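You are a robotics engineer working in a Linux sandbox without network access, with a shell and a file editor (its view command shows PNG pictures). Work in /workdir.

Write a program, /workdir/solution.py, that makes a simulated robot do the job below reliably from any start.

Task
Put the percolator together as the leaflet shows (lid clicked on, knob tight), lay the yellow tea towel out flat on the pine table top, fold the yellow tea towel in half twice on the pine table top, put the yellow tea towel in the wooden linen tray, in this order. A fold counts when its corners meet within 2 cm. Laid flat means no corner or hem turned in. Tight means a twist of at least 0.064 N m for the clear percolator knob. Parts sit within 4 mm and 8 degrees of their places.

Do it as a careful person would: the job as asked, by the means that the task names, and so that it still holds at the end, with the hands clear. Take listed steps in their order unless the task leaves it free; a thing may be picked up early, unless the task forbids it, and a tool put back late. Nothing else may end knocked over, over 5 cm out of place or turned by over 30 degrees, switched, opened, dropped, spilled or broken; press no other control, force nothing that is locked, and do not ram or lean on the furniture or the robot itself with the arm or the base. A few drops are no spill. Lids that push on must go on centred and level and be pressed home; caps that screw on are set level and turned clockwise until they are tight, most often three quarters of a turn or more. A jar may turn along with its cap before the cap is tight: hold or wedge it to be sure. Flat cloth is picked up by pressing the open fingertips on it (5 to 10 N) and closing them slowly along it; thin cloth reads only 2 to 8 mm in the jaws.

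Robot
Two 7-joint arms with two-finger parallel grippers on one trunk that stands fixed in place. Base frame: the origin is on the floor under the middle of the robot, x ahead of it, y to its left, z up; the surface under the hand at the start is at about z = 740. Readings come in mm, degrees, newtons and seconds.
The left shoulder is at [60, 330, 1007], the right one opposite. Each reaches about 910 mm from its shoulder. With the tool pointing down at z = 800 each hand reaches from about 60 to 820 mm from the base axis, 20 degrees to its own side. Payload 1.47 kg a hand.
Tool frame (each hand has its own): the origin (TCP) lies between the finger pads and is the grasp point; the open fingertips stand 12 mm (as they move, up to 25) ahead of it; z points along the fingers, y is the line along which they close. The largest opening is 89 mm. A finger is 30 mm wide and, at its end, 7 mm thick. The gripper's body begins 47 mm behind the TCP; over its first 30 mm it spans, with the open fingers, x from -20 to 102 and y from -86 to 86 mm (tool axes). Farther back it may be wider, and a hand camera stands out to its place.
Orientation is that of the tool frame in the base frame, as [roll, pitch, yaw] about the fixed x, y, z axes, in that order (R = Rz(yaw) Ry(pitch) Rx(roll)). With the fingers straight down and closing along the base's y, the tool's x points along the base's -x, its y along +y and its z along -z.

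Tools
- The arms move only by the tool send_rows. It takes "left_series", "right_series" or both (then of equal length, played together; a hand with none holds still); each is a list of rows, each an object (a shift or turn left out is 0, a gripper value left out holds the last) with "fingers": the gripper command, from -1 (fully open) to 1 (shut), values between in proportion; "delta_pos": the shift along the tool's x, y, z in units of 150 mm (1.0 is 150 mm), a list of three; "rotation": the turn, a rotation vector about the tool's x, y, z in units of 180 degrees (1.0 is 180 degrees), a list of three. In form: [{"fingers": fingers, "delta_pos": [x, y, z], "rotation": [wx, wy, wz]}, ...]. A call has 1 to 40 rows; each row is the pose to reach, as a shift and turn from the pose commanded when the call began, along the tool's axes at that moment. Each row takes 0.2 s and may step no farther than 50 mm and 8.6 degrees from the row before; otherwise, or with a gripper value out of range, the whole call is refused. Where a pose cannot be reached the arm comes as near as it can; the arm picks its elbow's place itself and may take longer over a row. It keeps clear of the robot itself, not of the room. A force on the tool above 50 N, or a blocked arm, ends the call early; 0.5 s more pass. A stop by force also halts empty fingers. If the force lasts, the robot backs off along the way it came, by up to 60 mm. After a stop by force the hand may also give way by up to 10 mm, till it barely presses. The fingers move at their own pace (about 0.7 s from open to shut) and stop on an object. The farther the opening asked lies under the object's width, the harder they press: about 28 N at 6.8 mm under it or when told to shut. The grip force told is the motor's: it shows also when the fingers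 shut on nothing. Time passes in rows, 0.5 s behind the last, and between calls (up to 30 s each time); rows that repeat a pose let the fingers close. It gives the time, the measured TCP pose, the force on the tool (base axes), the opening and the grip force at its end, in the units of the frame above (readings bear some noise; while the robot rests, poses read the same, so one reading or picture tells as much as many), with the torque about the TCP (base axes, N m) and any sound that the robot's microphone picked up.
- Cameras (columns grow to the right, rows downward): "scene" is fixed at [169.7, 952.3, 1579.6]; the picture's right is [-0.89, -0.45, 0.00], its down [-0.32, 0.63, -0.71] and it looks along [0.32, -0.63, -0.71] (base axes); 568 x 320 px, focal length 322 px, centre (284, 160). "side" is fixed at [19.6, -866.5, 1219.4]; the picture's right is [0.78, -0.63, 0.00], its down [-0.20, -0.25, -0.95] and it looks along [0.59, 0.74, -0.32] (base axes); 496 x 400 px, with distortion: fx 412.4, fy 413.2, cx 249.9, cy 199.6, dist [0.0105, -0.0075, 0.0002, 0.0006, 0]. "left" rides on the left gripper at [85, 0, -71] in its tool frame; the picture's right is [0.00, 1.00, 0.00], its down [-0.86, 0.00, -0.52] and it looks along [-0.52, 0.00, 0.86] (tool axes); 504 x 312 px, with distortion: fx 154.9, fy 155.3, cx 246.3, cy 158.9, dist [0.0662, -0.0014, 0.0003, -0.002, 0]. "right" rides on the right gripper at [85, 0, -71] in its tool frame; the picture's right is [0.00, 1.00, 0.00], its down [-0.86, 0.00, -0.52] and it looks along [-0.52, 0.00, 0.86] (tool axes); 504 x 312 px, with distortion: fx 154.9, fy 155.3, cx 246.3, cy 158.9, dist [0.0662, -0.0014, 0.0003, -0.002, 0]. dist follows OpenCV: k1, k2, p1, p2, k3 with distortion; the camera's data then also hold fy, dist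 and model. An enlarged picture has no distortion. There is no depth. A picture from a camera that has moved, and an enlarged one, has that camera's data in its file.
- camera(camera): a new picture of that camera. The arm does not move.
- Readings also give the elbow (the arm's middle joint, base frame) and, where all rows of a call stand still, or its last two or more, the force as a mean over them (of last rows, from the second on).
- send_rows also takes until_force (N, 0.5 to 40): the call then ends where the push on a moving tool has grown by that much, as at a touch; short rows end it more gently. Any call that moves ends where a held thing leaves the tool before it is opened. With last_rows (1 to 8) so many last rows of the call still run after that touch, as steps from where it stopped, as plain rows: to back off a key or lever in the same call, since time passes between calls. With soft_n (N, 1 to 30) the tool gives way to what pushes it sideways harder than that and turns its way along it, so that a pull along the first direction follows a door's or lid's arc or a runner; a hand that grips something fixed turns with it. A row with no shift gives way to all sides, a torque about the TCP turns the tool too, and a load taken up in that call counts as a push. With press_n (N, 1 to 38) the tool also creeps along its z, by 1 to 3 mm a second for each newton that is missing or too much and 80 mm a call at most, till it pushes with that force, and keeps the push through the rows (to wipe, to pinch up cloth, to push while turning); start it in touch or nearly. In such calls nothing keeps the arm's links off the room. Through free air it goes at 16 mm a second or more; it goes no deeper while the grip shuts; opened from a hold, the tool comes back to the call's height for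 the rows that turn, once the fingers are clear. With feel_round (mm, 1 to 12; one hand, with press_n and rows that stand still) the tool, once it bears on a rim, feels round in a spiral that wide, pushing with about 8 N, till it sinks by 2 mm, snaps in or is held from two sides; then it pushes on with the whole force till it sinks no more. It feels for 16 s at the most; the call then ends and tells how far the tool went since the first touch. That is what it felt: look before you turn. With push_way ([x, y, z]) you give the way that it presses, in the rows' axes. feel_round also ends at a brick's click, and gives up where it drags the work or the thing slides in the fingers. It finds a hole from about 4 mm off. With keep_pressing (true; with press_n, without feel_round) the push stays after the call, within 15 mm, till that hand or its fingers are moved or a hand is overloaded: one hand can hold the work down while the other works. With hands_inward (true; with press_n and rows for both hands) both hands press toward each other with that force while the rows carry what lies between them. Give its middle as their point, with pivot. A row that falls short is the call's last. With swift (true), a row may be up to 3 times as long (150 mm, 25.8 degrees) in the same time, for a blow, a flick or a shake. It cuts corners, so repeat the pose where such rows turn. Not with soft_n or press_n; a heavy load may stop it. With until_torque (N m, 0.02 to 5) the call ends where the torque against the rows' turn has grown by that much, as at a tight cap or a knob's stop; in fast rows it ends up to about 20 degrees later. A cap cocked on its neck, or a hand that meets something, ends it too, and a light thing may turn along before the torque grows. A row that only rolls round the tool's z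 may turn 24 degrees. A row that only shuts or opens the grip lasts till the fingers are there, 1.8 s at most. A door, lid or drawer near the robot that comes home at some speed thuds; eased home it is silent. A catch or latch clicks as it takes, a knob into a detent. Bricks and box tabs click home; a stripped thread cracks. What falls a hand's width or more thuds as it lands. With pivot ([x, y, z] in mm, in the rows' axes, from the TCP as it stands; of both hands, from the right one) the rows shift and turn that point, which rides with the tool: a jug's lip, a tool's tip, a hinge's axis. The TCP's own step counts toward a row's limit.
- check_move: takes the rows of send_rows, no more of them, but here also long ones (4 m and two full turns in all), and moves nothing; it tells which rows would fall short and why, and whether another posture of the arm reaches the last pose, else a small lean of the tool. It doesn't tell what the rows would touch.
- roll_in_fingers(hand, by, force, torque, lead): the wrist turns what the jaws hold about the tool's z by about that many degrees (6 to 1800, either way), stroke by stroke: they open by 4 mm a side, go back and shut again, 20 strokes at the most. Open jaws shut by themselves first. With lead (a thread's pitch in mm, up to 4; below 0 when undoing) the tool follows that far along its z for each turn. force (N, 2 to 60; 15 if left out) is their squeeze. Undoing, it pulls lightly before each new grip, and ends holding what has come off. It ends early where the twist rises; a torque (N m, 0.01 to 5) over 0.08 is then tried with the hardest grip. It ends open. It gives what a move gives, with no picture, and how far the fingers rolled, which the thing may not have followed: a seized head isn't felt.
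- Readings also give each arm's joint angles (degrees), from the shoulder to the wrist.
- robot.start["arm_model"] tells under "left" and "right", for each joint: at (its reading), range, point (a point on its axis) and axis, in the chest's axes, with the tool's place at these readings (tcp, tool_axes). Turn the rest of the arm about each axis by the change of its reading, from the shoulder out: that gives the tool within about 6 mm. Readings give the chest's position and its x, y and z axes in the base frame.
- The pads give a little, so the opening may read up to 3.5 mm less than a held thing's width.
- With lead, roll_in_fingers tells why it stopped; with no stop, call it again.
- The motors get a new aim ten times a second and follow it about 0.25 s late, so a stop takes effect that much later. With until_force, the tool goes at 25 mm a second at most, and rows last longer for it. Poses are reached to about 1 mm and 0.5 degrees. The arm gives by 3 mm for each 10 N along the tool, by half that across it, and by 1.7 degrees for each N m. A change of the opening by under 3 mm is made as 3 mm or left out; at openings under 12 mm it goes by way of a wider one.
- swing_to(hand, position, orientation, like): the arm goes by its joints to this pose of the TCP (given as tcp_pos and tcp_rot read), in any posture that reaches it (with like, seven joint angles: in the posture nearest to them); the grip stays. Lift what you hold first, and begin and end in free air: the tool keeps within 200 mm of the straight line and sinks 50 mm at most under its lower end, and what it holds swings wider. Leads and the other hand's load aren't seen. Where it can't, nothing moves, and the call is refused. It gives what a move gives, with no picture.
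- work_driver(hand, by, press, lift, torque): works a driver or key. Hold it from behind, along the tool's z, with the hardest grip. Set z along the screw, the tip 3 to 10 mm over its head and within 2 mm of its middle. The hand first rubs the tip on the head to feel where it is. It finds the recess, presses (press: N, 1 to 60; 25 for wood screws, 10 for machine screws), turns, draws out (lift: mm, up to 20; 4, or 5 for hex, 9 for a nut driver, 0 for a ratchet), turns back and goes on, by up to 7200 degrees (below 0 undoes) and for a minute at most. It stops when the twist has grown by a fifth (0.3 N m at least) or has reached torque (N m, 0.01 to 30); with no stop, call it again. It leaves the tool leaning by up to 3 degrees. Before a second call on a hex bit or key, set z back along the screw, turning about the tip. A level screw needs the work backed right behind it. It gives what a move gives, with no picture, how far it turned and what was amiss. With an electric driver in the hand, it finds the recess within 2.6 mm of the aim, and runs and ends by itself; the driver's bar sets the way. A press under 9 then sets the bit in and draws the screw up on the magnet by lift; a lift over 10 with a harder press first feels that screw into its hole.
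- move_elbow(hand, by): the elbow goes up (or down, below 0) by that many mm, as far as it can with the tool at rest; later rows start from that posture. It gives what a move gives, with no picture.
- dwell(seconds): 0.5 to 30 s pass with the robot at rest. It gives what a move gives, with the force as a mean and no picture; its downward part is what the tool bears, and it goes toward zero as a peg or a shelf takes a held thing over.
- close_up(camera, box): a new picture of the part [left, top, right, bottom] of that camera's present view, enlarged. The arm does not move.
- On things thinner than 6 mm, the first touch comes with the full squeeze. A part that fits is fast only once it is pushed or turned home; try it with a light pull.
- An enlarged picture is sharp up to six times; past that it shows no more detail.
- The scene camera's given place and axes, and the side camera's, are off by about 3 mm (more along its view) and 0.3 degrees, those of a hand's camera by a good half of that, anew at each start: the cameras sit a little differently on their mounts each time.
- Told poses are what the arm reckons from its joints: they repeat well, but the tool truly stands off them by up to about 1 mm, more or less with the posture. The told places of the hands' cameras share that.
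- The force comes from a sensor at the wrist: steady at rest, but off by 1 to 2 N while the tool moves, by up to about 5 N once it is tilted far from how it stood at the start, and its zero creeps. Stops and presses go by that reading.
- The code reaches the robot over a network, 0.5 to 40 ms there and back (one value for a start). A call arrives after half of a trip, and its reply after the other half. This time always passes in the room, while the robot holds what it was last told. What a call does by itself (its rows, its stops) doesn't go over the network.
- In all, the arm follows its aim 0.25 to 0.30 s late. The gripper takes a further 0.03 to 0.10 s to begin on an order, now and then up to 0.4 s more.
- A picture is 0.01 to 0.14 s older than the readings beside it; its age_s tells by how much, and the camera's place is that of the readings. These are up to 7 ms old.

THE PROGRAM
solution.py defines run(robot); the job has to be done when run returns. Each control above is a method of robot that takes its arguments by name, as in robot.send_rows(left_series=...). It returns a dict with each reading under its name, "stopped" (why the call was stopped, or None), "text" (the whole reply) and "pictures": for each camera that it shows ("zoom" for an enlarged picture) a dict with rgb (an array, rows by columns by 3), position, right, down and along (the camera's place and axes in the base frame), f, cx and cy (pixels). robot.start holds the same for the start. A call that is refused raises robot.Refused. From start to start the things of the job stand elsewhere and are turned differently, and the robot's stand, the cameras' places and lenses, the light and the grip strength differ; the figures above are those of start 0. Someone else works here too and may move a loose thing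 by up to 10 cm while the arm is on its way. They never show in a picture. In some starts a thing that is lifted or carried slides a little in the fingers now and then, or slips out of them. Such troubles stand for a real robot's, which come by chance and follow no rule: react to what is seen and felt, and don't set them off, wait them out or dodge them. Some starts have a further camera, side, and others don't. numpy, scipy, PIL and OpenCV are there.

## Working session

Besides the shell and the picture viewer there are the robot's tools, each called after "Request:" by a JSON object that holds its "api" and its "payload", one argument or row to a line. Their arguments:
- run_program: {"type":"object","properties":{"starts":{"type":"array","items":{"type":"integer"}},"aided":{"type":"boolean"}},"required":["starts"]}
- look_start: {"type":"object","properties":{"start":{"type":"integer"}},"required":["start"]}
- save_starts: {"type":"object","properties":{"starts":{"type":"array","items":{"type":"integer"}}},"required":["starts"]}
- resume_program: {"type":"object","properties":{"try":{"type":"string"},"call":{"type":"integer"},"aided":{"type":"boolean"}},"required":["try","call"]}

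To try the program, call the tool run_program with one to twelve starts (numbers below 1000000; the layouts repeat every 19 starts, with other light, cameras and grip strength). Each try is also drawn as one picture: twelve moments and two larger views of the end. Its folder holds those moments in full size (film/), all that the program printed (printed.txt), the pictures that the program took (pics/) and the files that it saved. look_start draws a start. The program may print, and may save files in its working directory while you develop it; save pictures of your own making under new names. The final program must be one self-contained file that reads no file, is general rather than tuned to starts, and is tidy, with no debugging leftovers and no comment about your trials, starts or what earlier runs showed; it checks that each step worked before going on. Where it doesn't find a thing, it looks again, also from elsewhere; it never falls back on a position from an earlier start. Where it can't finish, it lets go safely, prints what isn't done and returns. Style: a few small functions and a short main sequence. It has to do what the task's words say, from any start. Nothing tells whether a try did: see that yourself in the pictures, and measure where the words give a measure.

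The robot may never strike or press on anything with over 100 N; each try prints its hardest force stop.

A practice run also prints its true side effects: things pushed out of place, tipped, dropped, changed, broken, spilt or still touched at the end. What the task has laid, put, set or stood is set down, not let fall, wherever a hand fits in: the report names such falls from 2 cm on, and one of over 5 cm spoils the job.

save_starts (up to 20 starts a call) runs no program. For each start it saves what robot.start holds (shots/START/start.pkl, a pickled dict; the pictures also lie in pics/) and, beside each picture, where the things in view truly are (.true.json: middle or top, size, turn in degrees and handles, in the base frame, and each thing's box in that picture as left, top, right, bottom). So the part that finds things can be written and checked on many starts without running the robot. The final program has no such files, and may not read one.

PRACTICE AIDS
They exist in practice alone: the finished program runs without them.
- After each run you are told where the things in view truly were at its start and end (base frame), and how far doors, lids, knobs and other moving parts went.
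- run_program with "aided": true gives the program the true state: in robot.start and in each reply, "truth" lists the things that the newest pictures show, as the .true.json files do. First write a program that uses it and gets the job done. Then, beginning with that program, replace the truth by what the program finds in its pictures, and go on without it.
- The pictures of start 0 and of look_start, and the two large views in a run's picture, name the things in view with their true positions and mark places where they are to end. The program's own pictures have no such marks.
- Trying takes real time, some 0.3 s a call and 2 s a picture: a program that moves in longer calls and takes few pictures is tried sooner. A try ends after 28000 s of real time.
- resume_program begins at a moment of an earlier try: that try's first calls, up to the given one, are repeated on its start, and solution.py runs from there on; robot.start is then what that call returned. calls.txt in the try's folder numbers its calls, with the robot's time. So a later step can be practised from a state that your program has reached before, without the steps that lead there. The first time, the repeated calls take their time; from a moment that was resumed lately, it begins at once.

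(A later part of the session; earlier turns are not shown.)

View /workdir/m0.png

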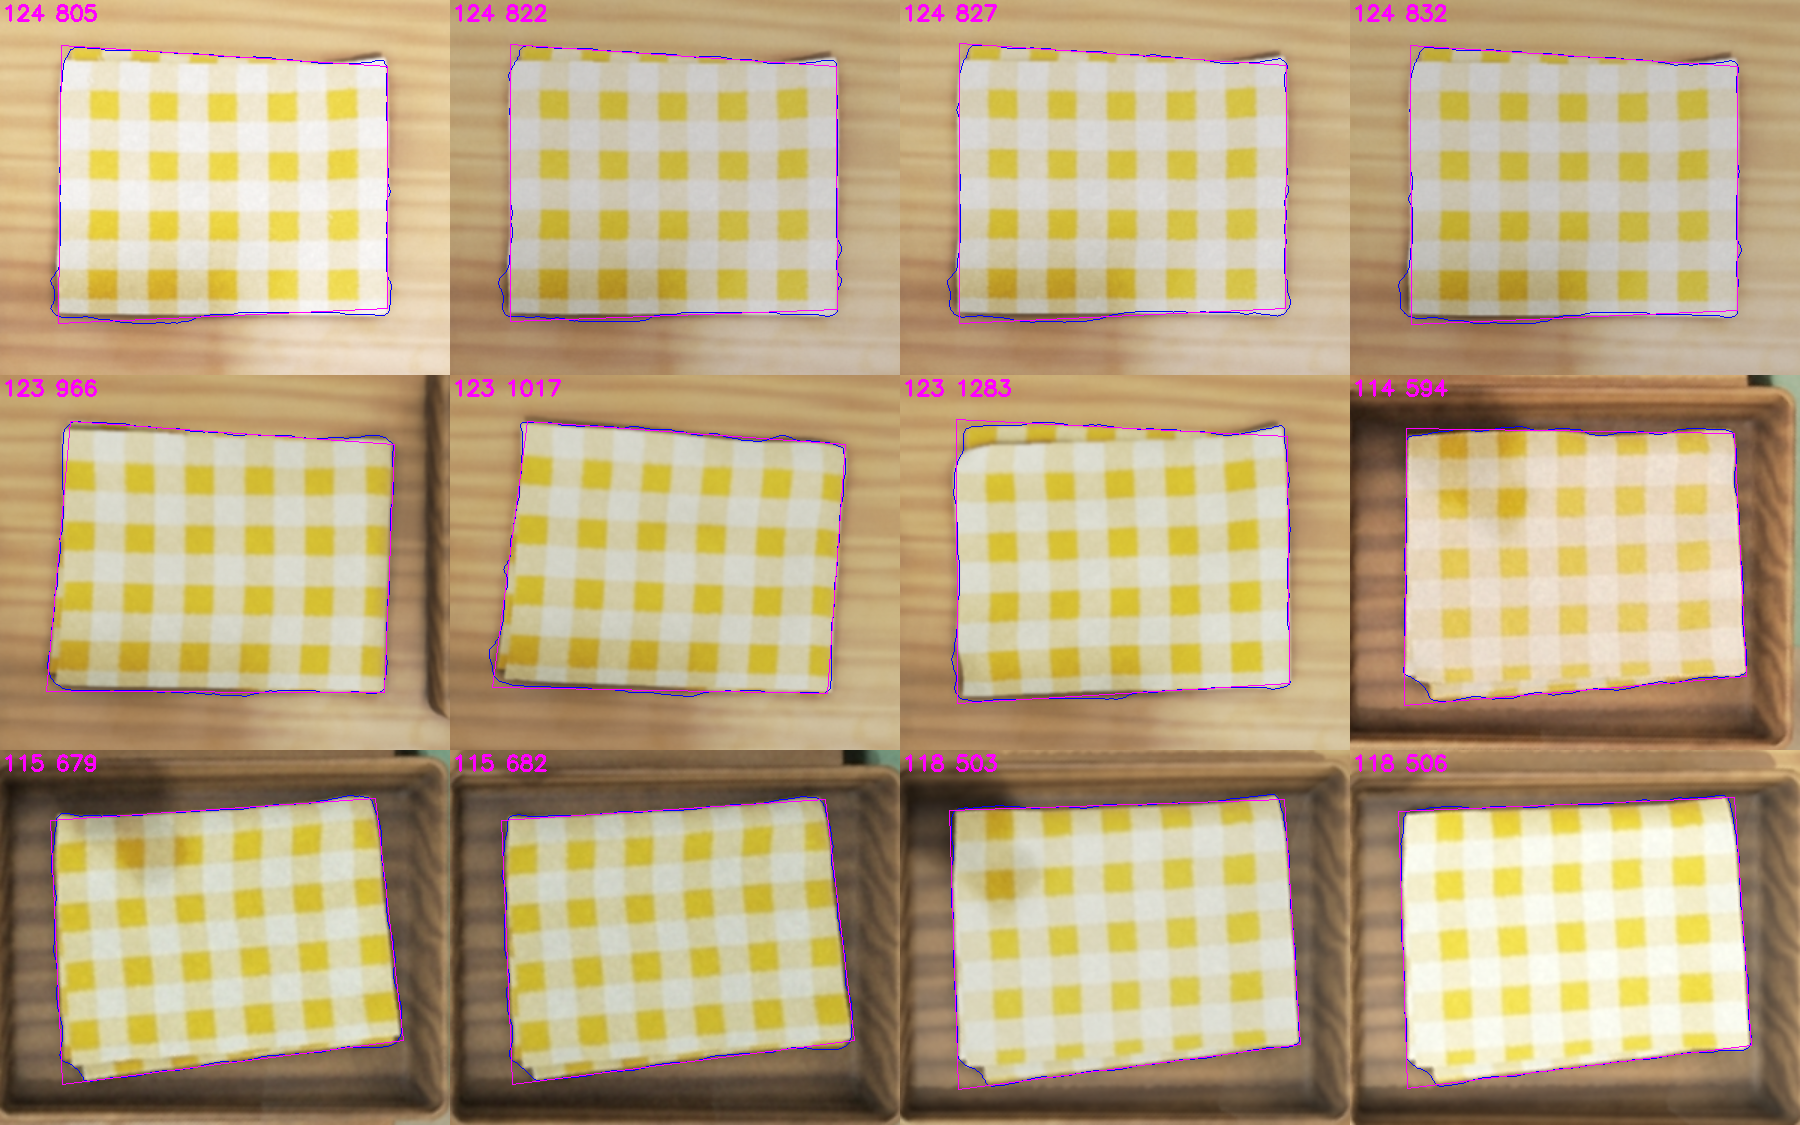

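```bash
cd /workdir && cat final.sh && cat dev/p6_towel.py && cat dev/p8_main.py
```

```text
#!/bin/bash
cd /workdir/dev; cat p0_head.py p1_arms.py p2_view.py p3_parts_see.py p4_towel_see.py p5_percolator.py p7_room.py p6_towel.py p8_main.py | grep -v '#DBG' | sed -E 's/except Failed as trouble:$/&/' > ../solution.py; cd ..; python3 -c "import solution"; wc -l solution.py; date
# ---------------------------------------------------------------- handling the towel

BITE = 38.0    # how much of a hem the jaws take in
STACK = 5.3    # how high four layers stand under a fingertip
Spot = collections.namedtuple("Spot", "pose gap shift")


def level_spot(point, yaw, gap):
    return Spot(pose(point, TABLE + fingertip(gap), yaw), gap, np.zeros(2))


def top_spot(tip):
    """A grip of the top layer alone, a little way in from a pointed place."""
    return level_spot(tip.point + 48 * toward(tip.inward), tip.inward + 90, 44.0)


def edge_spot(point, inward, bite, thickness=1.3):
    """A grip of an edge: one finger holds the cloth down, the other comes along the table and scoops it up."""
    gap, way = bite + 7.0, toward(inward)
    tilt = thickness / (gap + 7)
    middle = point + (bite - gap / 2 - tilt * fingertip(gap)) * way
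    return Spot(pose(middle, TABLE + fingertip(gap), inward + 90, np.degrees(tilt) * way), gap, (gap / 2 - 1) * way)


def tip_spot(sight, tip, inward):
    """A grip of a pointed place: of a flat corner by the hem that lies across `inward`, else across the point."""
    if sight.squareness(tip) > 0.4:
        swing = 45.0 if wrap(inward - tip.inward) > 0 else -45.0
        return edge_spot(tip.point + 17 * toward(tip.inward - swing), tip.inward + swing, BITE)
    middle = tip.point + 24 * toward(tip.inward)
    steps = np.arange(-40.0, 41.0)
    across = toward(tip.inward + 90)
    covered = steps[sight.at(sight.mask, middle + steps[:, None] * across)]
    low, high = (covered.min(), covered.max()) if len(covered) else (0.0, 0.0)
    return level_spot(middle + (low + high) / 2 * across, tip.inward, float(np.clip(high - low + 8, 46, 70)))


def hem_spot(sight, tip, other, inward, pinned):
    """A grip of a hem's end; where that end is folded up, of the top layer alone at the first place wide enough."""
    along, way = unit(other.point - tip.point), toward(inward)
    runs = np.arange(30.0, 135.0, 5.0)
    runs = runs[sight.at(sight.mask, tip.point + (runs[:, None] - 15) * along + 58 * way)]
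    if len(runs) and (pinned and norm(other.point - tip.point) < LONG - 20
                      or sight.share < 0.85 and (runs[0] > 40 or sight.squareness(tip) < 0.4)):
        return level_spot(tip.point + max(runs[0], 70.0) * along + 29 * way, inward + 90, 44.0)
    return tip_spot(sight, tip, inward)


def scoop_pose(point, inward, yaw, gap):
    """The inner fingertip bears on the folded towel at this point, and the outer one on the table beside it."""
    tilt, way, ahead = min(np.arcsin(STACK / (gap + 7)), np.radians(13)), toward(inward), fingertip(gap)
    return pose(point - (ahead * np.sin(tilt) + gap / 2 * np.cos(tilt)) * way,
                TABLE + ahead * np.cos(tilt) + (gap / 2 + 7) * np.sin(tilt), yaw, np.degrees(tilt) * way)


def pair(middle, height, span, angle=90.0, lean=0.0, spin=0.0):
    """Poses for hands that hold a line of the towel between them; a spin of 180 turns their cameras outward."""
    return {h: pose(middle + SIDE[h] * span / 2 * toward(angle), TABLE + height, angle - 90 + SIDE[h] * (90 + spin),
                    lean * toward(angle - 90)) for h in HANDS}


def leaning(arms, xy, height, turn):
    """A pose on the second fold's arc, with the fingers pointing along the cloth as far as the reach allows."""
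    for lean in np.linspace(min(35, turn / 2), 0, 15):
        place = pose(xy, TABLE + height, -90 - turn, lean * toward(-turn))
        if norm(xy - 247 * axes_of(place)[:2, 2] - arms.shoulder["right"]) < 693:
            break
    return place


class Towel:
    """Both hands' work on the towel, within the clear part of the table from `low` to `high`."""

    def __init__(self, arms, tray, low, high):
        self.arms, self.tray, self.low, self.high = arms, tray, np.array(low, float), np.array(high, float)
        self.mid = np.array([self.low[0] + 200.0, max(self.high[1] - 270.0, (self.high[1] + self.low[1]) / 2 + 10)])
        self.near_hem = max(self.low[0] + 15.0, min(self.high[0] - 372.0, 290.0))
        self.lane, self.level_yaw, self.tried, self.thicker = self.mid[1], {}, [], None

    def usable(self, hand, xy, yaw):
        """The nearest yaw that the wrist can take there."""
        return self.arms.yaw_for(hand, xy, np.clip(self.arms.wrist(hand, xy, yaw), -165.0, 165.0))

    def sight(self, low, high):
        plan = Plan([self.arms.picture("left", patch(low, high, TABLE))], low, high, TABLE + 2)
        return Sight(plan, (plan.xy > self.low + 2).all(-1) & (plan.xy[..., 0] < self.high[0] - 2))

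    def look(self, across=0.0, closely=True):
        xy = np.array([self.mid[0] + 10.0, max(self.mid[1] + across, -40.0)])
        self.arms.travel({"left": pose(xy, TABLE + 380, self.usable("left", xy, 0.0), (-8, 0))}, TABLE + 260, gap=OPEN)
        sight = self.sight(self.low - [10, 20], self.high + [10, 60])
        if closely:
            sight = self.sight(np.floor(sight.outline.min(0) - 40), np.ceil(sight.outline.max(0) + 40))
        draw(self, sight)  #DBG
        return sight

    def cramp(self, hand, spot):
        """By how much the hand at this spot would be short of room or of reach."""
        place, ahead, across = spot.pose[:2], toward(spot.pose[3]), toward(spot.pose[3] + 90)
        fingers = np.array([place + a * ahead + b * across * (spot.gap / 2 + 7) for a in (-15, 15) for b in (-1, 1)])
        body = np.array([place + a * ahead + b * across for a in (-102, 20) for b in (-70, 70)])
        radius = norm(place - self.arms.shoulder[hand])
        return max(0.0, self.low[1] + 25 - fingers[:, 1].min(), fingers[:, 1].max() - self.high[1] + 14,
                   self.low[0] + 5 - place[0], fingers[:, 0].max() - self.high[0] + 3,
                   *(body.max(0) - self.high - [40, 70]), radius - 675, 214 - radius,
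                   abs(self.arms.wrist(hand, place, spot.pose[3])) - 168)

    def facing(self, hand, spot, span):
        """The spot, turned so that the wrist can later point the cloth's `span` at the other hand."""
        turn = wrap(-90.0 * SIDE[hand] - span)
        best = min((spot._replace(pose=turned(spot.pose, 180.0 * k)) for k in range(-4, 5)),
                   key=lambda s: 50 * self.cramp(hand, s) + abs(SIDE[hand] * (s.pose[3] + turn) - 60.0))
        self.level_yaw[hand] = best.pose[3] + turn
        return best

    def touch_down(self, spots, press):
        """Set the fingertips on their spots."""
        arms = self.arms
        mark(spots)  #DBG
        if arms.travel({h: raised(s.pose, 70) for h, s in spots.items()}, TABLE + 200):
            raise Failed("the towel is out of reach")
        for hand, spot in spots.items():
            arms.fingers([hand], spot.gap)
        arms.move({h: raised(s.pose, 45) for h, s in spots.items()}, speed=100)
        arms.move({h: raised(s.pose, 2) for h, s in spots.items()}, speed=25, until_force=press)
        arms.fingers(spots, [None] * 4, press_n=press)
        if max(arms.place(h)[2] - s.pose[2] for h, s in spots.items()) > 22:
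            raise Failed("something is in the way of the fingers")

    def pinch(self, spots):
        arms = self.arms
        self.tried += [spot.pose[:2] for spot in spots.values()]
        self.touch_down(spots, 7)
        gaps = {h: s.gap for h, s in spots.items()}
        for _ in range(8):
            if not arms.work_fingers({h: (gaps[h], 0.0, s.shift * gaps[h] / s.gap) for h, s in spots.items()}, 7):
                break
            gaps = {h: arms.gap(h) for h in spots}
        say(arms, 'shut', *spots)  #DBG
        self.carry({h: raised(arms.aim[h], 20) for h in spots}, speed=60)
        if min(arms.gap(h) for h in spots) < 1.3:
            raise Failed("the grip of the towel is too slight")

    def holds(self, hand):
        return 0.8 < self.arms.gap(hand) < 18

    def carry(self, ways, speed=130.0):
        if self.arms.move(ways, speed=speed):
            raise Failed("the towel could not be carried on")
        if not all(self.holds(h) for h in ways):
            raise Failed("the towel is not in the hand")

    def smooth_out(self, way, apart=np.zeros(2)):
        """Let go, and stroke the pinched-up ends out along this way without touching what lies flat."""
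        arms = self.arms
        arms.fingers(HANDS, 21.0)
        ends = {h: shifted(arms.aim[h], 42 * way) for h in HANDS}
        arms.move({h: [end, shifted(raised(end, 70), SIDE[h] * apart)] for h, end in ends.items()}, speed=80)

    def let_go(self, across=None):
        """Set down whatever the hands hold, on the clear part of the table."""
        arms = self.arms
        for hand in sorted(HANDS, key=lambda h: self.holds(h) * arms.aim[h][2]):
            place = arms.aim[hand]
            if self.holds(hand) and place[2] > TABLE + 70:
                xy = np.array([self.mid[0] + 60, self.mid[1] + 150 * SIDE[hand] if across is None else across])
                yaw = self.usable(hand, xy, place[3])
                before = pose(xy - [60, 40 * SIDE[hand]], max(place[2], TABLE + 110), yaw)
                arms.move({hand: [before, pose(xy, TABLE + 90, yaw)]}, speed=150)
                arms.move({hand: pose(xy, TABLE + 45, yaw)}, speed=25, until_force=5)
            arms.fingers([hand], max(50.0, arms.gap(hand)))
            arms.move({hand: raised(arms.aim[hand], 60)})
            park(arms, hand)

    # ---- spreading

    def trail(self, lift):
        """Let the towel hang from the right hand, then draw it over the table: its lowest corner comes last."""
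        arms = self.arms

        def at(across, height, lean):
            xy = self.mid + [0, across]
            return pose(xy, TABLE + height, self.usable("right", xy, -30.0), lean * unit(xy - arms.shoulder["right"]))

        self.carry({"right": [raised(arms.aim["right"], lift), at(190, 570, 55)]}, speed=200)
        arms.wait(1.0)
        self.carry({"right": [at(170, 520, 48), at(-130, 270, 0), at(-250, 230, 0)]})

    def abreast(self, x, height, width, lean=0.0):
        """Poses for the hands side by side."""
        places = {h: np.array([x, self.lane + SIDE[h] * width / 2]) for h in HANDS}
        return {h: pose(xy, TABLE + height, self.usable(h, xy, self.level_yaw[h]), (lean, 0))
                for h, xy in places.items()}

    def carry_both(self, stands, speed=130.0):
        self.carry({h: [poses[h] for poses in stands] for h in HANDS}, speed)

    def carry_abreast(self, *stations):
        self.carry_both([self.abreast(*station) for station in stations])

    def stretch(self, most):
        """Lift the towel between the hands and draw it taut; returns how far apart they get."""
        arms, x = self.arms, self.low[0] + 170.0
        width = min(norm(arms.place("left") - arms.place("right")), 280.0)
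        self.carry({h: raised(arms.aim[h], max(0.0, TABLE + 120 - arms.aim[h][2])) for h in HANDS})
        self.carry_abreast((x, 400, width))
        arms.move(self.abreast(x, 400, most), speed=25, until_force=2.0)
        width, self.thicker = norm(arms.place("left") - arms.place("right")), max(HANDS, key=arms.gap)
        log('WIDTH', round(width), arms.gap('left'), arms.gap('right'), arms.force('left'), [round(arms.aim[h][3]) for h in HANDS])  #DBG
        return width

    def lay(self, width, length):
        """Draw the hanging towel over the table's front edge, and down flat behind it."""
        edge, end = self.low[0], self.near_hem + length
        self.carry_abreast((edge - 25, 380, width, -22), (edge - 25, length - 35, width, -22), (edge + 140, 130, width),
                           (end - 40, 50, width), (end, 31, width))
        if length > 280: probe(self.arms, 'lay', *HANDS, r=50)  #DBG
        self.smooth_out(toward(0))

    def hem_spots(self, sight, pinning=None, beyond=0.0):
        """Grips for the ends of the likeliest long hem that the hands can get at, if there is one."""
        for score, left, right, inward in sight.long_hems():
            spots = {hand: self.facing(hand, hem_spot(sight, tip, other, inward, hand == pinning),
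                                       heading(other.point - tip.point))
                     for hand, tip, other in (("left", left, right), ("right", right, left))}
            log('HEM', round(score, 2), [(round(s.gap), round(self.cramp(h, s))) for h, s in spots.items()]) if score > 0.55 else 0  #DBG
            if score > 0.55 and left.point[0] > beyond and max(self.cramp(h, s) for h, s in spots.items()) < 4:
                overhang = [norm(spots[h].pose[:2] - tip.point) - 25 for h, tip in zip(HANDS, (left, right))]
                self.lane = self.mid[1] + np.maximum(0.0, overhang) @ [-0.9, 0.45]
                return spots
        return None

    def first_spot(self, sight, layered):
        """Where to take the towel to let it hang: best by one of its own corners."""
        middle = sight.outline.mean(0)
        choices = [(-9.0, level_spot(middle, 0.0, 60.0), 0.0)]
        for tip in sight.tips:
            worth = sight.squareness(tip) + norm(tip.point - middle) / 100
            choices += [(worth, tip_spot(sight, tip, tip.inward + turn), tip.inward) for turn in (-45, 45)]
            choices += [(worth - (-0.5 if layered else 0.5), top_spot(tip), tip.inward)]

        def promise(choice):
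            spot = self.facing("right", *choice[1:])
            used = sum(norm(spot.pose[:2] - earlier) < 30 for earlier in self.tried[-3:])
            return choice[0] - 2 * used - self.cramp("right", spot) - 10 * bool(self.cramp("right", spot))

        return self.facing("right", *max(choices, key=promise)[1:])

    def lay_by_diagonal(self, first, lift=120.0):
        """Hang the towel from this spot, take the corner that trails, and lay it down from these two."""
        arms, self.lane = self.arms, self.mid[1]
        park(arms, "left")
        self.pinch({"right": first})
        self.trail(lift)
        sight = self.look(110, closely=False)
        tip = max(sight.tips, key=lambda t: t.point[1])
        log('TRAIL', round(tip.point[1] - arms.place("right")[1]), round(sight.squareness(tip), 1))  #DBG
        spot = self.facing("left", tip_spot(sight, tip, tip.inward + 45 * np.sign(wrap(-90 - tip.inward))), tip.inward)
        if tip.point[1] < arms.place("right")[1] + 270 or self.cramp("left", spot):
            park(arms, "left")
            down = shifted(raised(arms.aim["right"], -180), (0, 10))
            arms.move({"right": down}, speed=130)
            raise Failed("the towel trails too short")
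        self.pinch({"left": spot})
        self.lay(self.stretch(500.0) - 20, 260)

    def lay_by_hem(self, spots):
        self.pinch(spots)
        self.lay(self.stretch(LONG) - 6, SHORT - BITE)

< truncated lines 274-302 >
...ABLE + 200, gap=OPEN)
        rise = rise_of(arms.picture("right", patch(corner - [130, 90], corner + [60, 70], TABLE)), corner, way)
        log('RISE', round(rise, 1))  #DBG
        park(arms, "right")
        return rise

    def brush_corners(self, sight):
        """Stroke out the corners that are turned in on an otherwise open towel; returns whether it did any."""
        arms, brushed = self.arms, False

        def strain(hand, spot):
            return (50 * self.cramp(hand, spot) + abs(arms.wrist(hand, spot.pose, spot.pose[3]))
                    + norm(spot.pose[:2] - arms.shoulder[hand]))

        for corner in sight.corners[sight.missing > 12]:
            way = unit(corner - sight.corners.mean(0))
            ends = [Spot(pose(corner - 12 * way, TABLE + 29, heading(way) + 90 + 180 * k), 0.0, None)
                    for k in range(-2, 3)]
            hand, end = min(itertools.product(HANDS, ends), key=lambda choice: strain(*choice))
            log('   brush?', hand, end.pose, round(self.cramp(hand, end)))  #DBG
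            if self.cramp(hand, end) < 6:
                log('BRUSH', hand, end.pose)  #DBG
                park(arms, "left")
                start = shifted(end.pose, -55 * way)
                arms.travel({hand: raised(start, 20)}, TABLE + 200, gap=0)
                arms.move({hand: raised(start, -4)}, speed=25, until_force=2)
                lift = arms.place(hand)[2] + 2.5 - start[2]
                arms.move({hand: [raised(start, lift), raised(end.pose, lift)]}, speed=40)
                arms.fingers([hand], [None] * 6, press_n=6)
                arms.move({hand: raised(end.pose, 60)}, speed=60)
                park(arms, hand)
                brushed = True
        return brushed

    def spread(self, sight, before, by_corner):
        """One round of spreading; returns whether it went by a long hem.

        `before` is the share that lay open before the last round, if that went by a long hem."""
        layered = by_corner or before and sight.share < 0.68
        spots = None if layered else self.hem_spots(sight, self.thicker if sight.share < before + 0.02 else None)
        if spots:
            self.lay_by_hem(spots)
        else:
            self.lay_by_diagonal(self.first_spot(sight, layered))
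        return bool(spots)

    def lay_flat(self, folded):
        """Spread it out, round after round, till it lies flat and square; returns that sight of it."""
        before, slack, rise, mishaps = 0.0, 10.0, 7.0, 0
        for count in range(40):
            try:
                sight = self.seek()
                if sight and sight.is_box(LONG, SHORT, 45) and self.brush_corners(sight):
                    sight = self.look()
                if not sight:
                    self.take_out()
                elif self.lies_flat(sight, slack):
                    spots = self.hem_spots(sight, beyond=sight.corners[:, 0].mean()) or self.hem_spots(sight)
                    if not spots or self.top_corner_rise(sight) < rise:
                        return sight
                    before, rise = 0.0, rise + 1.5
                    self.lay_by_hem(spots)  # a standing corner mostly lies down when it is taken again
                else:
                    slack += 0.8 * (sight.share > 0.95)
                    before = sight.share * self.spread(sight, before, folded and not count or mishaps % 3 == 2)
                mishaps = 0
            except Failed:
                log('TROUBLE', _sys.exc_info()[1])  #DBG
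                before, mishaps = 0.0, mishaps + 1
                self.let_go()
            park(self.arms, "right", "left")
        raise Failed("the towel would not lie flat")

    # ---- folding

    def fold_once(self, sight):
        """Lift the towel by the middles of its short hems, so that it hangs double, and lay it down so."""
        arms, edge = self.arms, self.low[0]
        right, left = (sight.halfway(*hem) for hem in sight.hems()[1::2])
        middle, span, angle = (left + right) / 2 + [1.5, 0], norm(left - right) - 38, heading(left - right)
        self.pinch({h: Spot(p, 48.0, np.zeros(2)) for h, p in pair(middle, fingertip(48), span, angle).items()})

        across, last = max(min(self.high[1] - 255, -125), self.low[1] + 228), max(475 - edge, 230)

        def at(run, height, lean=0.0):
            return pair(np.array([edge + run, across]), height, span - 2, lean=lean)

        self.carry_both([pair(middle, 215, span - 2, angle), at(-30, 215, -22)])
        arms.wait(1.0)
        self.carry_both([at(-30, 145, -22), at(90, 95), at(last - 40, 48), at(last, 31)], 100)
        probe(arms, 'half')  #DBG
        ends = arms.aim["left"][:2], arms.aim["right"][:2]
        arms.fingers(["left"], 24)
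        arms.fingers(["right"], 16)
        arms.move({"left": raised(arms.aim["left"], 40)}, speed=60)
        return ends

    def fold_again(self, left, right):
        """Lead the crease's right end, which is still between the fingers, in an arc onto its left end."""
        arms = self.arms
        outline = self.look(80).outline
        log('HALF', round(np.ptp(outline[outline[:, 1] > left[1] - 120, 0])))  #DBG
        if abs(np.ptp(outline[outline[:, 1] > left[1] - 120, 0]) - SHORT / 2) > 25:
            raise Failed("the first fold is uneven")
        park(arms, "left")
        arms.fingers(["right"], [0, 0])
        middle, radius = (left + right) / 2, norm(left - right) / 2
        stations = [(middle + np.sqrt(radius ** 2 - (height - 31) ** 2) * toward(-90 - turn), height, turn)
                    for turn, height in ((12, 62), (35, 90), (62, 105), (90, 110), (118, 105), (145, 88), (168, 62))]
        way = [leaning(arms, xy, height, turn) for xy, height, turn in stations + [(left + [6, 0], 45, 180)]]
        short = max(6.0, 39.5 - norm(way[-1][4:]))  # an upright hand leaves the top layers farther back
        log('LEAN', *[round(norm(p[4:])) for p in way[-3:]])  #DBG
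        self.carry({"right": way + [pose(left - [short, 0], TABLE + 37, -270)]}, speed=100)
        arms.fingers(["right"], 24)
        arms.move({"right": raised(arms.aim["right"], 40)}, speed=60)
        park(arms, "right")

    def smooth(self, sight):
        """Hold the fold down at its open end, and stroke the top layers taut toward the loose corners."""
        arms = self.arms
        loose, fold, closed, _ = sight.corners
        along, back = unit(loose - fold), unit(closed - fold)
        tips = {"right": pose(fold + 10 * along + 17 * back, TABLE + 31, heading(back), 5 * along),
                "left": pose(loose - 42 * along + 28 * back, TABLE + 31, heading(back) + 180, -5 * along)}
        arms.travel({"left": raised(tips["left"], 35), "right": shifted(raised(tips["right"], 26), -22 * along)},
                    TABLE + 200, gap=0)
        arms.move({"right": raised(tips["right"], 4)}, speed=25)
        for hand, press in (("right", 8.0), ("left", 1.5), ("left", 1.5)):
            arms.move({hand: raised(tips[hand], 2)}, speed=25, until_force=press)
            arms.fingers([hand], [None] * 5, press_n=press)
            if hand == "left":
                arms.move({hand: shifted(arms.aim[hand], 18 * along)}, speed=15, press_n=press)
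                arms.move({hand: [raised(arms.aim[hand], 30), raised(tips[hand], 35)]}, speed=60)
                probe(arms, 'stroke')  #DBG
        arms.move({"right": raised(arms.aim["right"], 45)}, speed=60)
        park(arms, "right")

    def pat(self, sight, floor, tray=None):
        """Press the loose corners down with shut fingers."""
        arms = self.arms
        loose, fold, _, crease = sight.corners
        along, back = unit(fold - loose), unit(crease - loose)
        for run, depth in ((14, 9), (5, -1)):
            xy = loose + run * along + depth * back
            xy = tray.off_the_walls(xy) if tray else xy
            tip = pose(xy, floor + 28, arms.easy_yaw("right", xy, heading(along), 180, wrist=-60.0))
            arms.travel({"right": raised(tip, 40)}, TABLE + 130, gap=0)
            arms.move({"right": tip}, speed=25, until_force=4)
            arms.fingers(["right"], [None] * 6, press_n=15)
            arms.move({"right": raised(tip, 40)}, speed=60)
        park(arms, "right")

    def in_quarters(self, look, slack):
        """A sight that shows the towel in quarters, with nothing short and nothing sticking out."""
        for across in (0.0, 70.0, -50.0):
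            with contextlib.suppress(Failed):
                sight = look(across)
                if sight.is_box(LONG / 2, SHORT / 2 + 2, slack):
                    park(self.arms, "left")
                    return sight
        raise Failed("the folded towel's corners do not meet")

    def fold_twice(self, sight, slack):
        """Returns the sight of the folded towel."""
        log('FOLD1', self.arms.now['t'])  #DBG
        park(self.arms, "left")
        self.fold_again(*self.fold_once(sight))
        probe(self.arms, 'folded')  #DBG
        self.smooth(self.in_quarters(self.look, 30))
        probe(self.arms, 'smoothed')  #DBG
        self.pat(self.in_quarters(self.look, slack + 8), TABLE)
        probe(self.arms, 'patted')  #DBG
        return self.in_quarters(self.look, slack + 0.5)

    # ---- putting it away

    def scoop(self, sight):
        """Take all four layers at both ends of the crease."""
        arms = self.arms
        _, _, right, left = sight.corners
        along = unit(left - right)
        inward, gaps = heading(along) + 90, np.r_[np.linspace(60, 14, 12), 5, 5, 5]
        points = {"left": left - 26 * along + 52 * toward(inward), "right": right + 26 * along + 52 * toward(inward)}
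        strokes = {h: np.array([scoop_pose(points[h], inward, inward - 180 + 270 * SIDE[h], gap) for gap in gaps])
                   for h in HANDS}
        for hand in HANDS:
            arms.swing(hand, shifted(raised(strokes[hand][0], 260), 50 * SIDE[hand] * along))
        self.touch_down({h: Spot(strokes[h][0], gaps[0], np.zeros(2)) for h in HANDS}, 24)
        for stroke in strokes.values():
            stroke[:, 2] -= 0.3 * fingertip(gaps)
        for first, last in ((0, 4), (4, 8), (8, 15)):
            steps = np.minimum(np.arange(first, last) + 1, len(gaps) - 1)
            arms.call("send_rows", HANDS, press_n=24, **{
                h + "_series": arms.rows(h, raised(stroke[steps], arms.aim[h][2] - stroke[first, 2]),
                                         np.where(gaps < 13, 0.0, gaps)[first:last]) for h, stroke in strokes.items()})
        arms.call("send_rows", HANDS, **{
            h + "_series": arms.rows(h, [raised(arms.aim[h], dz) for dz in (10, 20, 30, 30)], [None] * 4)
            for h in HANDS})
        log('LIFT', *[arms.gap(h) for h in HANDS])  #DBG

    def put_in(self, sight, middle, yaw):
        """Let the folded towel hang by its crease, and draw it over the tray's near wall and down inside."""
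        arms = self.arms
        self.scoop(sight)
        left, right = arms.aim["left"][:2], arms.aim["right"][:2]
        start, span, angle = (left + right) / 2, norm(left - right), heading(left - right)
        wall = middle - 4 * toward(yaw) - TRAY_WIDTH / 2 * toward(yaw - 90)

        def at(run, height, lean=0.0):
            return pair(wall + run * toward(yaw - 90), height, span, yaw, lean, 180)

        self.carry_both([pair(start - [run, 0], height, span, angle, 0, 180) for run, height in ((40, 120), (100, 200))]
                        + [at(-52, 230, -22)], 110)
        arms.wait(1.0)
        self.carry_both([at(-52, 172, -22), at(20, 162), at(70, 120), at(130, 75), at(165, 42), at(165, 38)], 90)
        arms.fingers(HANDS, [21, 30, 40])
        arms.move({h: [raised(arms.aim[h], 55), shifted(raised(arms.aim[h], 110), (0, 70 * SIDE[h]))] for h in HANDS},
                  speed=80)

    def look_in(self, across):
        """The towel in the tray, seen from as straight above as the left hand gets."""
        arms, middle = self.arms, self.tray.middle
        out = unit(middle - arms.shoulder["left"])
        stand = middle - 120 * out + across * toward(heading(out) + 90)
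        arms.travel({"left": pose(stand, TABLE + 300, heading(out) + 180, 25 * out)}, TABLE + 260, gap=OPEN)
        low, high = np.floor(middle - 175), np.floor(middle + 175)
        plan = Plan([arms.picture("left", patch(low, high, TABLE))], low, high, TABLE + 12)
        sight = Sight(plan, plan.seen)
        draw(self, sight)  #DBG
        return sight

    def stow(self, sight, slack):
        """Slide the linen tray up beside the folded towel, and lay that in."""
        arms, tray = self.arms, self.tray
        tray.slide(np.array([410.0, sight.corners[:, 1].min() - 25 - TRAY_LENGTH / 2]), 90.0)
        sight = self.in_quarters(self.look, slack + 8)
        try:
            self.put_in(sight, tray.middle, tray.yaw)
        except Failed:
            self.let_go(sight.corners[:, 1].mean())
            raise
        park(arms, "right", "left")
        probe(arms, 'in')  #DBG
        self.pat(self.in_quarters(self.look_in, slack + 4), TABLE + 6, tray)
        probe(arms, 'end')  #DBG
        self.in_quarters(self.look_in, slack)


# ---------------------------------------------------------------- the job

ATTEMPTS = 7


def fold_away(towel, report):
    """Lay the towel flat, fold it and put it in the tray; where the folds come out badly, begin anew."""
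    for attempt in range(ATTEMPTS):
        slack = 12.5 + 0.7 * attempt
        report("lay the towel flat")
        sight = towel.lay_flat(folded=attempt > 0)
        try:
            report("fold it twice")
            sight = towel.fold_twice(sight, slack)
            report("put it in the linen tray")
            return towel.stow(sight, slack)
        except Failed:
            log('TROUBLE', _sys.exc_info()[1])  #DBG
            towel.let_go()
            towel.tray.slide(*towel.tray.aside)
    raise Failed("the towel's corners would not meet")


def withdraw(arms):
    """Open the fingers and take both hands clear."""
    for hand in HANDS:
        with contextlib.suppress(Failed):
            arms.fingers([hand], min(OPEN, arms.gap(hand) + 20))
            arms.move({hand: raised(arms.aim[hand], 45)}, speed=120)
            park(arms, hand)


def run(robot):
    robot = Spy(robot)  #DBG
    steps = ["put the percolator together", "lay the towel flat", "fold it twice", "put it in the linen tray",
             "slide that tray back to its place"]
    begun = [steps[0]]
    arms = Arms(robot)
    try:
        pot = assemble_percolator(arms)
        begun.append(steps[1])
        tray, low, high = make_room(arms, pot)
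        log('ZONE', np.r_[low, high], arms.now['t'])  #DBG
        fold_away(Towel(arms, tray, low, high), begun.append)
        begun.append(steps[4])
        tray.slide(*tray.home)
        probe(arms, 'home'); log('DONE', arms.now['t'])  #DBG
    except Failed as trouble:
        withdraw(arms)
        print(f"Stopped: {trouble}. Not done: {'; '.join(steps[steps.index(begun[-1]):])}.")
```

```bash
cd /workdir && cat dev/p4_towel_see.py
```

```text
# ---------------------------------------------------------------- seeing the towel

LONG, SHORT, CHECK = 435.0, 340.0, 21.0
Tip = collections.namedtuple("Tip", "point inward angle")


def local_mean(values, where, reach):
    """The mean of the values round each cell, over the marked cells alone."""
    where = where.astype(np.float32)
    total, weight = 1e-6 * np.median(values[where > 0]), 1e-6
    for width, share in ((reach, 1.0), (3 * reach, 0.01)):
        total = total + share * cv2.GaussianBlur(values * where, (0, 0), width)
        weight = weight + share * cv2.GaussianBlur(where, (0, 0), width)
    return total / weight


def sharpness(lab, wood):
    """How much the colour changes at each cell, measured against the grain of the wood."""
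    slopes = np.dstack(np.gradient(lab, axis=(0, 1)))
    for _ in range(3):
        spread = np.cov(slopes[wood].T) + 0.008 * np.eye(6)
        sharp = np.sqrt(np.einsum("...i,ij,...j", slopes, np.linalg.inv(spread), slopes, optimize=True))
        wood = wood & (sharp < 4.5)
    return sharp


def towel_mask(plan, allowed):
    """Where the plan shows the towel: what lies round its yellow squares and is walled off from the wood."""
    lab = lab_of(plan.rgb)
    light, red, yellow = np.moveaxis(lab, -1, 0)
    usable = morph(plan.seen & allowed, cv2.MORPH_ERODE, 1)
    woody = usable & (red > np.percentile(red[usable], 80))
    red0, yellow0 = np.median(red[woody]), np.median(yellow[woody])
    gold = usable & (yellow > yellow0 + max(11.0, 0.4 * (np.percentile(yellow[usable], 99.7) - yellow0)))
    gold = morph(gold & (red < 0.3 * yellow), cv2.MORPH_OPEN, 2)
    far = ndimage.distance_transform_edt(~gold)
    bare = usable & (far > 30) & (yellow > 0.4 * yellow0) & (red > 0.4 * red0)
    if not gold.any() or bare.sum() < 500:
        return gold
    walls = morph(sharpness(lab, bare) > 6.0, cv2.MORPH_CLOSE, 1)
    rooms, _ = ndimage.label(~walls & usable & ~morph(gold, cv2.MORPH_CLOSE, 17))
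    wood = np.isin(rooms, rooms[(bare & (far > 38) | (far > 65)) & (rooms > 0)])
    light0, red0, yellow0 = (local_mean(c, wood & (yellow > 0.3 * yellow0), 8) for c in (light, red, yellow))
    shade = (light < light0 - 2) & (red * yellow0 > (red0 + 1) * yellow)
    mask = morph(usable & (far < 65) & ~wood & ~shade & (red > -0.3 * yellow - 6), cv2.MORPH_OPEN, 2)
    mask = largest(morph(ndimage.binary_fill_holes(morph(mask, cv2.MORPH_CLOSE, 3)), cv2.MORPH_OPEN, 3), gold)
    return morph(morph(mask, cv2.MORPH_CLOSE, 11), cv2.MORPH_ERODE, 1)


def tips_of(outline, arm=32):
    """The outline's pointed places."""
    back, ahead = np.roll(outline, arm, 0) - outline, np.roll(outline, -arm, 0) - outline
    angle = (np.degrees(np.arctan2(back[:, 1], back[:, 0]) - np.arctan2(ahead[:, 1], ahead[:, 0]))) % 360
    tips = []
    for i in np.flatnonzero((angle == ndimage.minimum_filter1d(angle, arm + 1, mode="wrap")) & (angle < 140)):
        sides = [outline[(i + way * np.arange(7, arm + 12)) % len(outline)] for way in (1, -1)]
        ways = [unit(s[len(s) // 2:].mean(0) - s[:len(s) // 2].mean(0)) for s in sides]
        point, opening = outline[i], (heading(ways[1]) - heading(ways[0])) % 360
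        if 50 < opening < 130:
            run = np.linalg.solve(np.c_[ways[0], -ways[1]], sides[1].mean(0) - sides[0].mean(0))
            meeting = sides[0].mean(0) + run[0] * ways[0]
            point = meeting if norm(meeting - point) < 9 else point
        tips.append(Tip(point, heading(ways[0]) + opening / 2, opening))
    return tips


def corners_of(outline):
    """Where the outline's four sides meet: near left, near right, far right, far left."""
    box = cv2.boxPoints(cv2.minAreaRect(outline.astype(np.float32)))
    box = box[np.argsort([(heading(p - box.mean(0)) - 90) % 360 for p in box])]
    lines = []
    for a, b in zip(box, np.roll(box, -1, 0)):
        along, inward = ((outline - a) @ toward(heading(b - a) + turn) for turn in (0, 90))
        side = outline[(np.abs(along / norm(b - a) - 0.5) < 0.38) & (inward < 35)]
        if len(side) < 30:
            return box
        dx, dy, x, y = cv2.fitLine(side.astype(np.float32), cv2.DIST_HUBER, 0, 0.01, 0.01).ravel()
        lines.append([-dy, dx, dx * y - dy * x])
    pairs = np.stack([np.roll(lines, 1, 0), lines], 1)
    return np.linalg.solve(pairs[..., :2], pairs[..., 2:])[..., 0]


def rise_of(view, corner, way):
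    """How high the corner at the end of a hem stands: seen from low down, it juts out beyond that hem."""
    plan = Plan([view], np.floor(corner - [100, 70]), np.floor(corner + [30, 50]), TABLE)
    back, out, lab = (corner - plan.xy) @ way, (corner - plan.xy) @ toward(heading(way) + 90), lab_of(plan.rgb)
    cloth, wood = lab[(back > 15) & (out < -5)], lab[(back < -12) | (back > 30) & (np.abs(out - 36) < 8)]
    key = np.linalg.solve(np.cov(cloth.T) + np.cov(wood.T) + 0.01 * np.eye(3), cloth.mean(0) - wood.mean(0))
    mask = largest(lab @ key > (0.56 * cloth.mean(0) + 0.44 * wood.mean(0)) @ key)
    hem = min(out[mask & (np.abs(back - run) < 5)].max(initial=-5.0) for run in range(25, 90, 10))
    return (out[mask & (back < 9)].max(initial=hem) - hem) * (view.eye[2] - TABLE) / norm(view.eye[:2] - corner)


class Sight:
    """The towel as it lies: its outline, its tips, and the way its checks run."""

    def __init__(self, plan, allowed):
        self.plan, self.mask = plan, towel_mask(plan, allowed)
        if self.mask.sum() < 3000:
            raise Failed("the towel was not found")
        self.share = self.mask.sum() / (LONG * SHORT)
        self.outline = plan.outline(self.mask)
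        self.corners = corners_of(self.outline)
        self.missing = np.linalg.norm(self.outline[:, None] - self.corners, axis=2).min(0)
        inside = allowed & plan.seen
        inside[[0, -1]] = inside[:, [0, -1]] = False
        inside = morph(inside, cv2.MORPH_ERODE, 4)
        self.tips = [tip for tip in tips_of(self.outline) if self.at(inside, tip.point)]
        self.yellow = lab_of(plan.rgb, 1.5)[..., 2]
        down, across = np.gradient(self.yellow)
        slope = (down + 1j * across) * morph(self.mask, cv2.MORPH_ERODE, 4)
        fourfold = slope ** 4 / (np.abs(slope) ** 2 + 1e-9)
        fourfold = ndimage.gaussian_filter(fourfold.real, 9) + 1j * ndimage.gaussian_filter(fourfold.imag, 9)
        self.grain = self.mask * fourfold / (np.abs(fourfold) + 1e-12)

    def at(self, field, points):
        cells = np.clip(np.rint(points - self.plan.low).astype(int), 0, np.array(field.shape) - 1)
        return field[cells[..., 0], cells[..., 1]]

    def span(self, point, way, reach=260.0):
        """Where the towel begins and ends along a line through this point."""
        steps = np.arange(-reach, reach + 1)
        covered = steps[self.at(self.mask, point + steps[:, None] * way)]
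        return (covered.min(), covered.max()) if len(covered) else (0.0, 0.0)

    def hems(self):
        """For each side, from the near one on: its middle, the way along it and the way into the cloth."""
        return [((a + b) / 2, unit(b - a), toward(heading(b - a) + 90))
                for a, b in zip(self.corners, np.roll(self.corners, -1, 0))]

    def halfway(self, middle, way, inward):
        """A short hem's true middle, which lies on a border between two rows of checks."""
        middle = middle + np.mean(self.span(middle + 45 * inward, way)) * way
        steps = np.arange(0.5 - 2 * CHECK, 2 * CHECK)
        strip = middle + steps[:, None, None] * way + np.arange(8, 44)[:, None] * inward
        wave = self.at(self.yellow, strip).mean(1) @ np.exp(1j * np.pi * steps / CHECK)
        return middle + CHECK * wrap(np.angle(wave) / np.pi + 0.5, 1.0) * way

    def with_grain(self, points, direction):
        """1 where the checks at these points run along this direction, -1 where they run aslant."""
        return float(np.mean(self.at(self.grain, points) * np.exp(-4j * np.radians(direction))).real)

    def squareness(self, tip):
        """How much a tip looks like one of the towel's own corners, up to 1."""
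        return self.with_grain(tip.point + 28 * toward(tip.inward), tip.inward + 45) - abs(tip.angle - 90) / 45

    def is_box(self, width, depth, slack):
        """Whether it lies square before the robot with this size, nothing missing and nothing sticking out."""
        sides = np.roll(self.corners, -1, 0) - self.corners
        sizes = np.linalg.norm(sides, axis=1) - [width, depth, width, depth]
        askew = max(abs(wrap(heading(side), 90.0)) for side in sides)
        shape = self.corners.astype(np.float32)
        stray = max(abs(cv2.pointPolygonTest(shape, point.tolist(), True)) for point in self.outline[::3])
        missing = self.missing.max()
        log('   box', width, depth, 'sizes', sizes, 'askew', round(askew), 'stray', round(stray, 1), 'missing', round(missing, 1)) if np.abs(sizes).max() < 50 else 0  #DBG
        return max(np.abs(sizes).max(), stray, missing) < slack and askew < 15

    def notch(self):
        """How far apart the layers' corners show at the near left."""
        near = self.outline[np.linalg.norm(self.outline - self.corners[0], axis=1) < 35]
        along = heading(self.corners[1] - self.corners[0])
        return norm(np.subtract(*(near[np.argmin(near @ toward(along + turn))] for turn in (15, 75))))

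    def hems_show(self, slack):
        """Whether it is of full size close to each hem, so that no end of one is turned under."""
        spans = [np.ptp(self.span(middle + 20 * inward, way)) for middle, way, inward in self.hems()]
        log('   spans', np.subtract(spans, [LONG, SHORT] * 2), 'missing', self.missing)  #DBG
        return min(np.subtract(spans, [LONG, SHORT] * 2)) > -slack

    def long_hems(self):
        """Pairs of tips that a long hem on top seems to join: (score, left tip, right tip, way into the cloth)."""
        found = []
        for a, b in itertools.permutations(self.tips, 2):
            run = b.point - a.point
            if run[1] < 0 and 350 < norm(run) < 460:
                normal = toward(heading(run) + 90)
                normal *= np.sign(normal @ (toward(a.inward) + toward(b.inward)))
                strip = a.point + np.linspace(0.12, 0.88, 30)[:, None] * run + 24 * normal
                ends = sum(max(0.0, self.squareness(tip)) for tip in (a, b))
                found.append((self.with_grain(strip, heading(run)) - abs(norm(run) - LONG) / 400 + 0.1 * ends,
                              a, b, heading(normal)))
        return sorted(found, key=lambda hem: -hem[0])
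```

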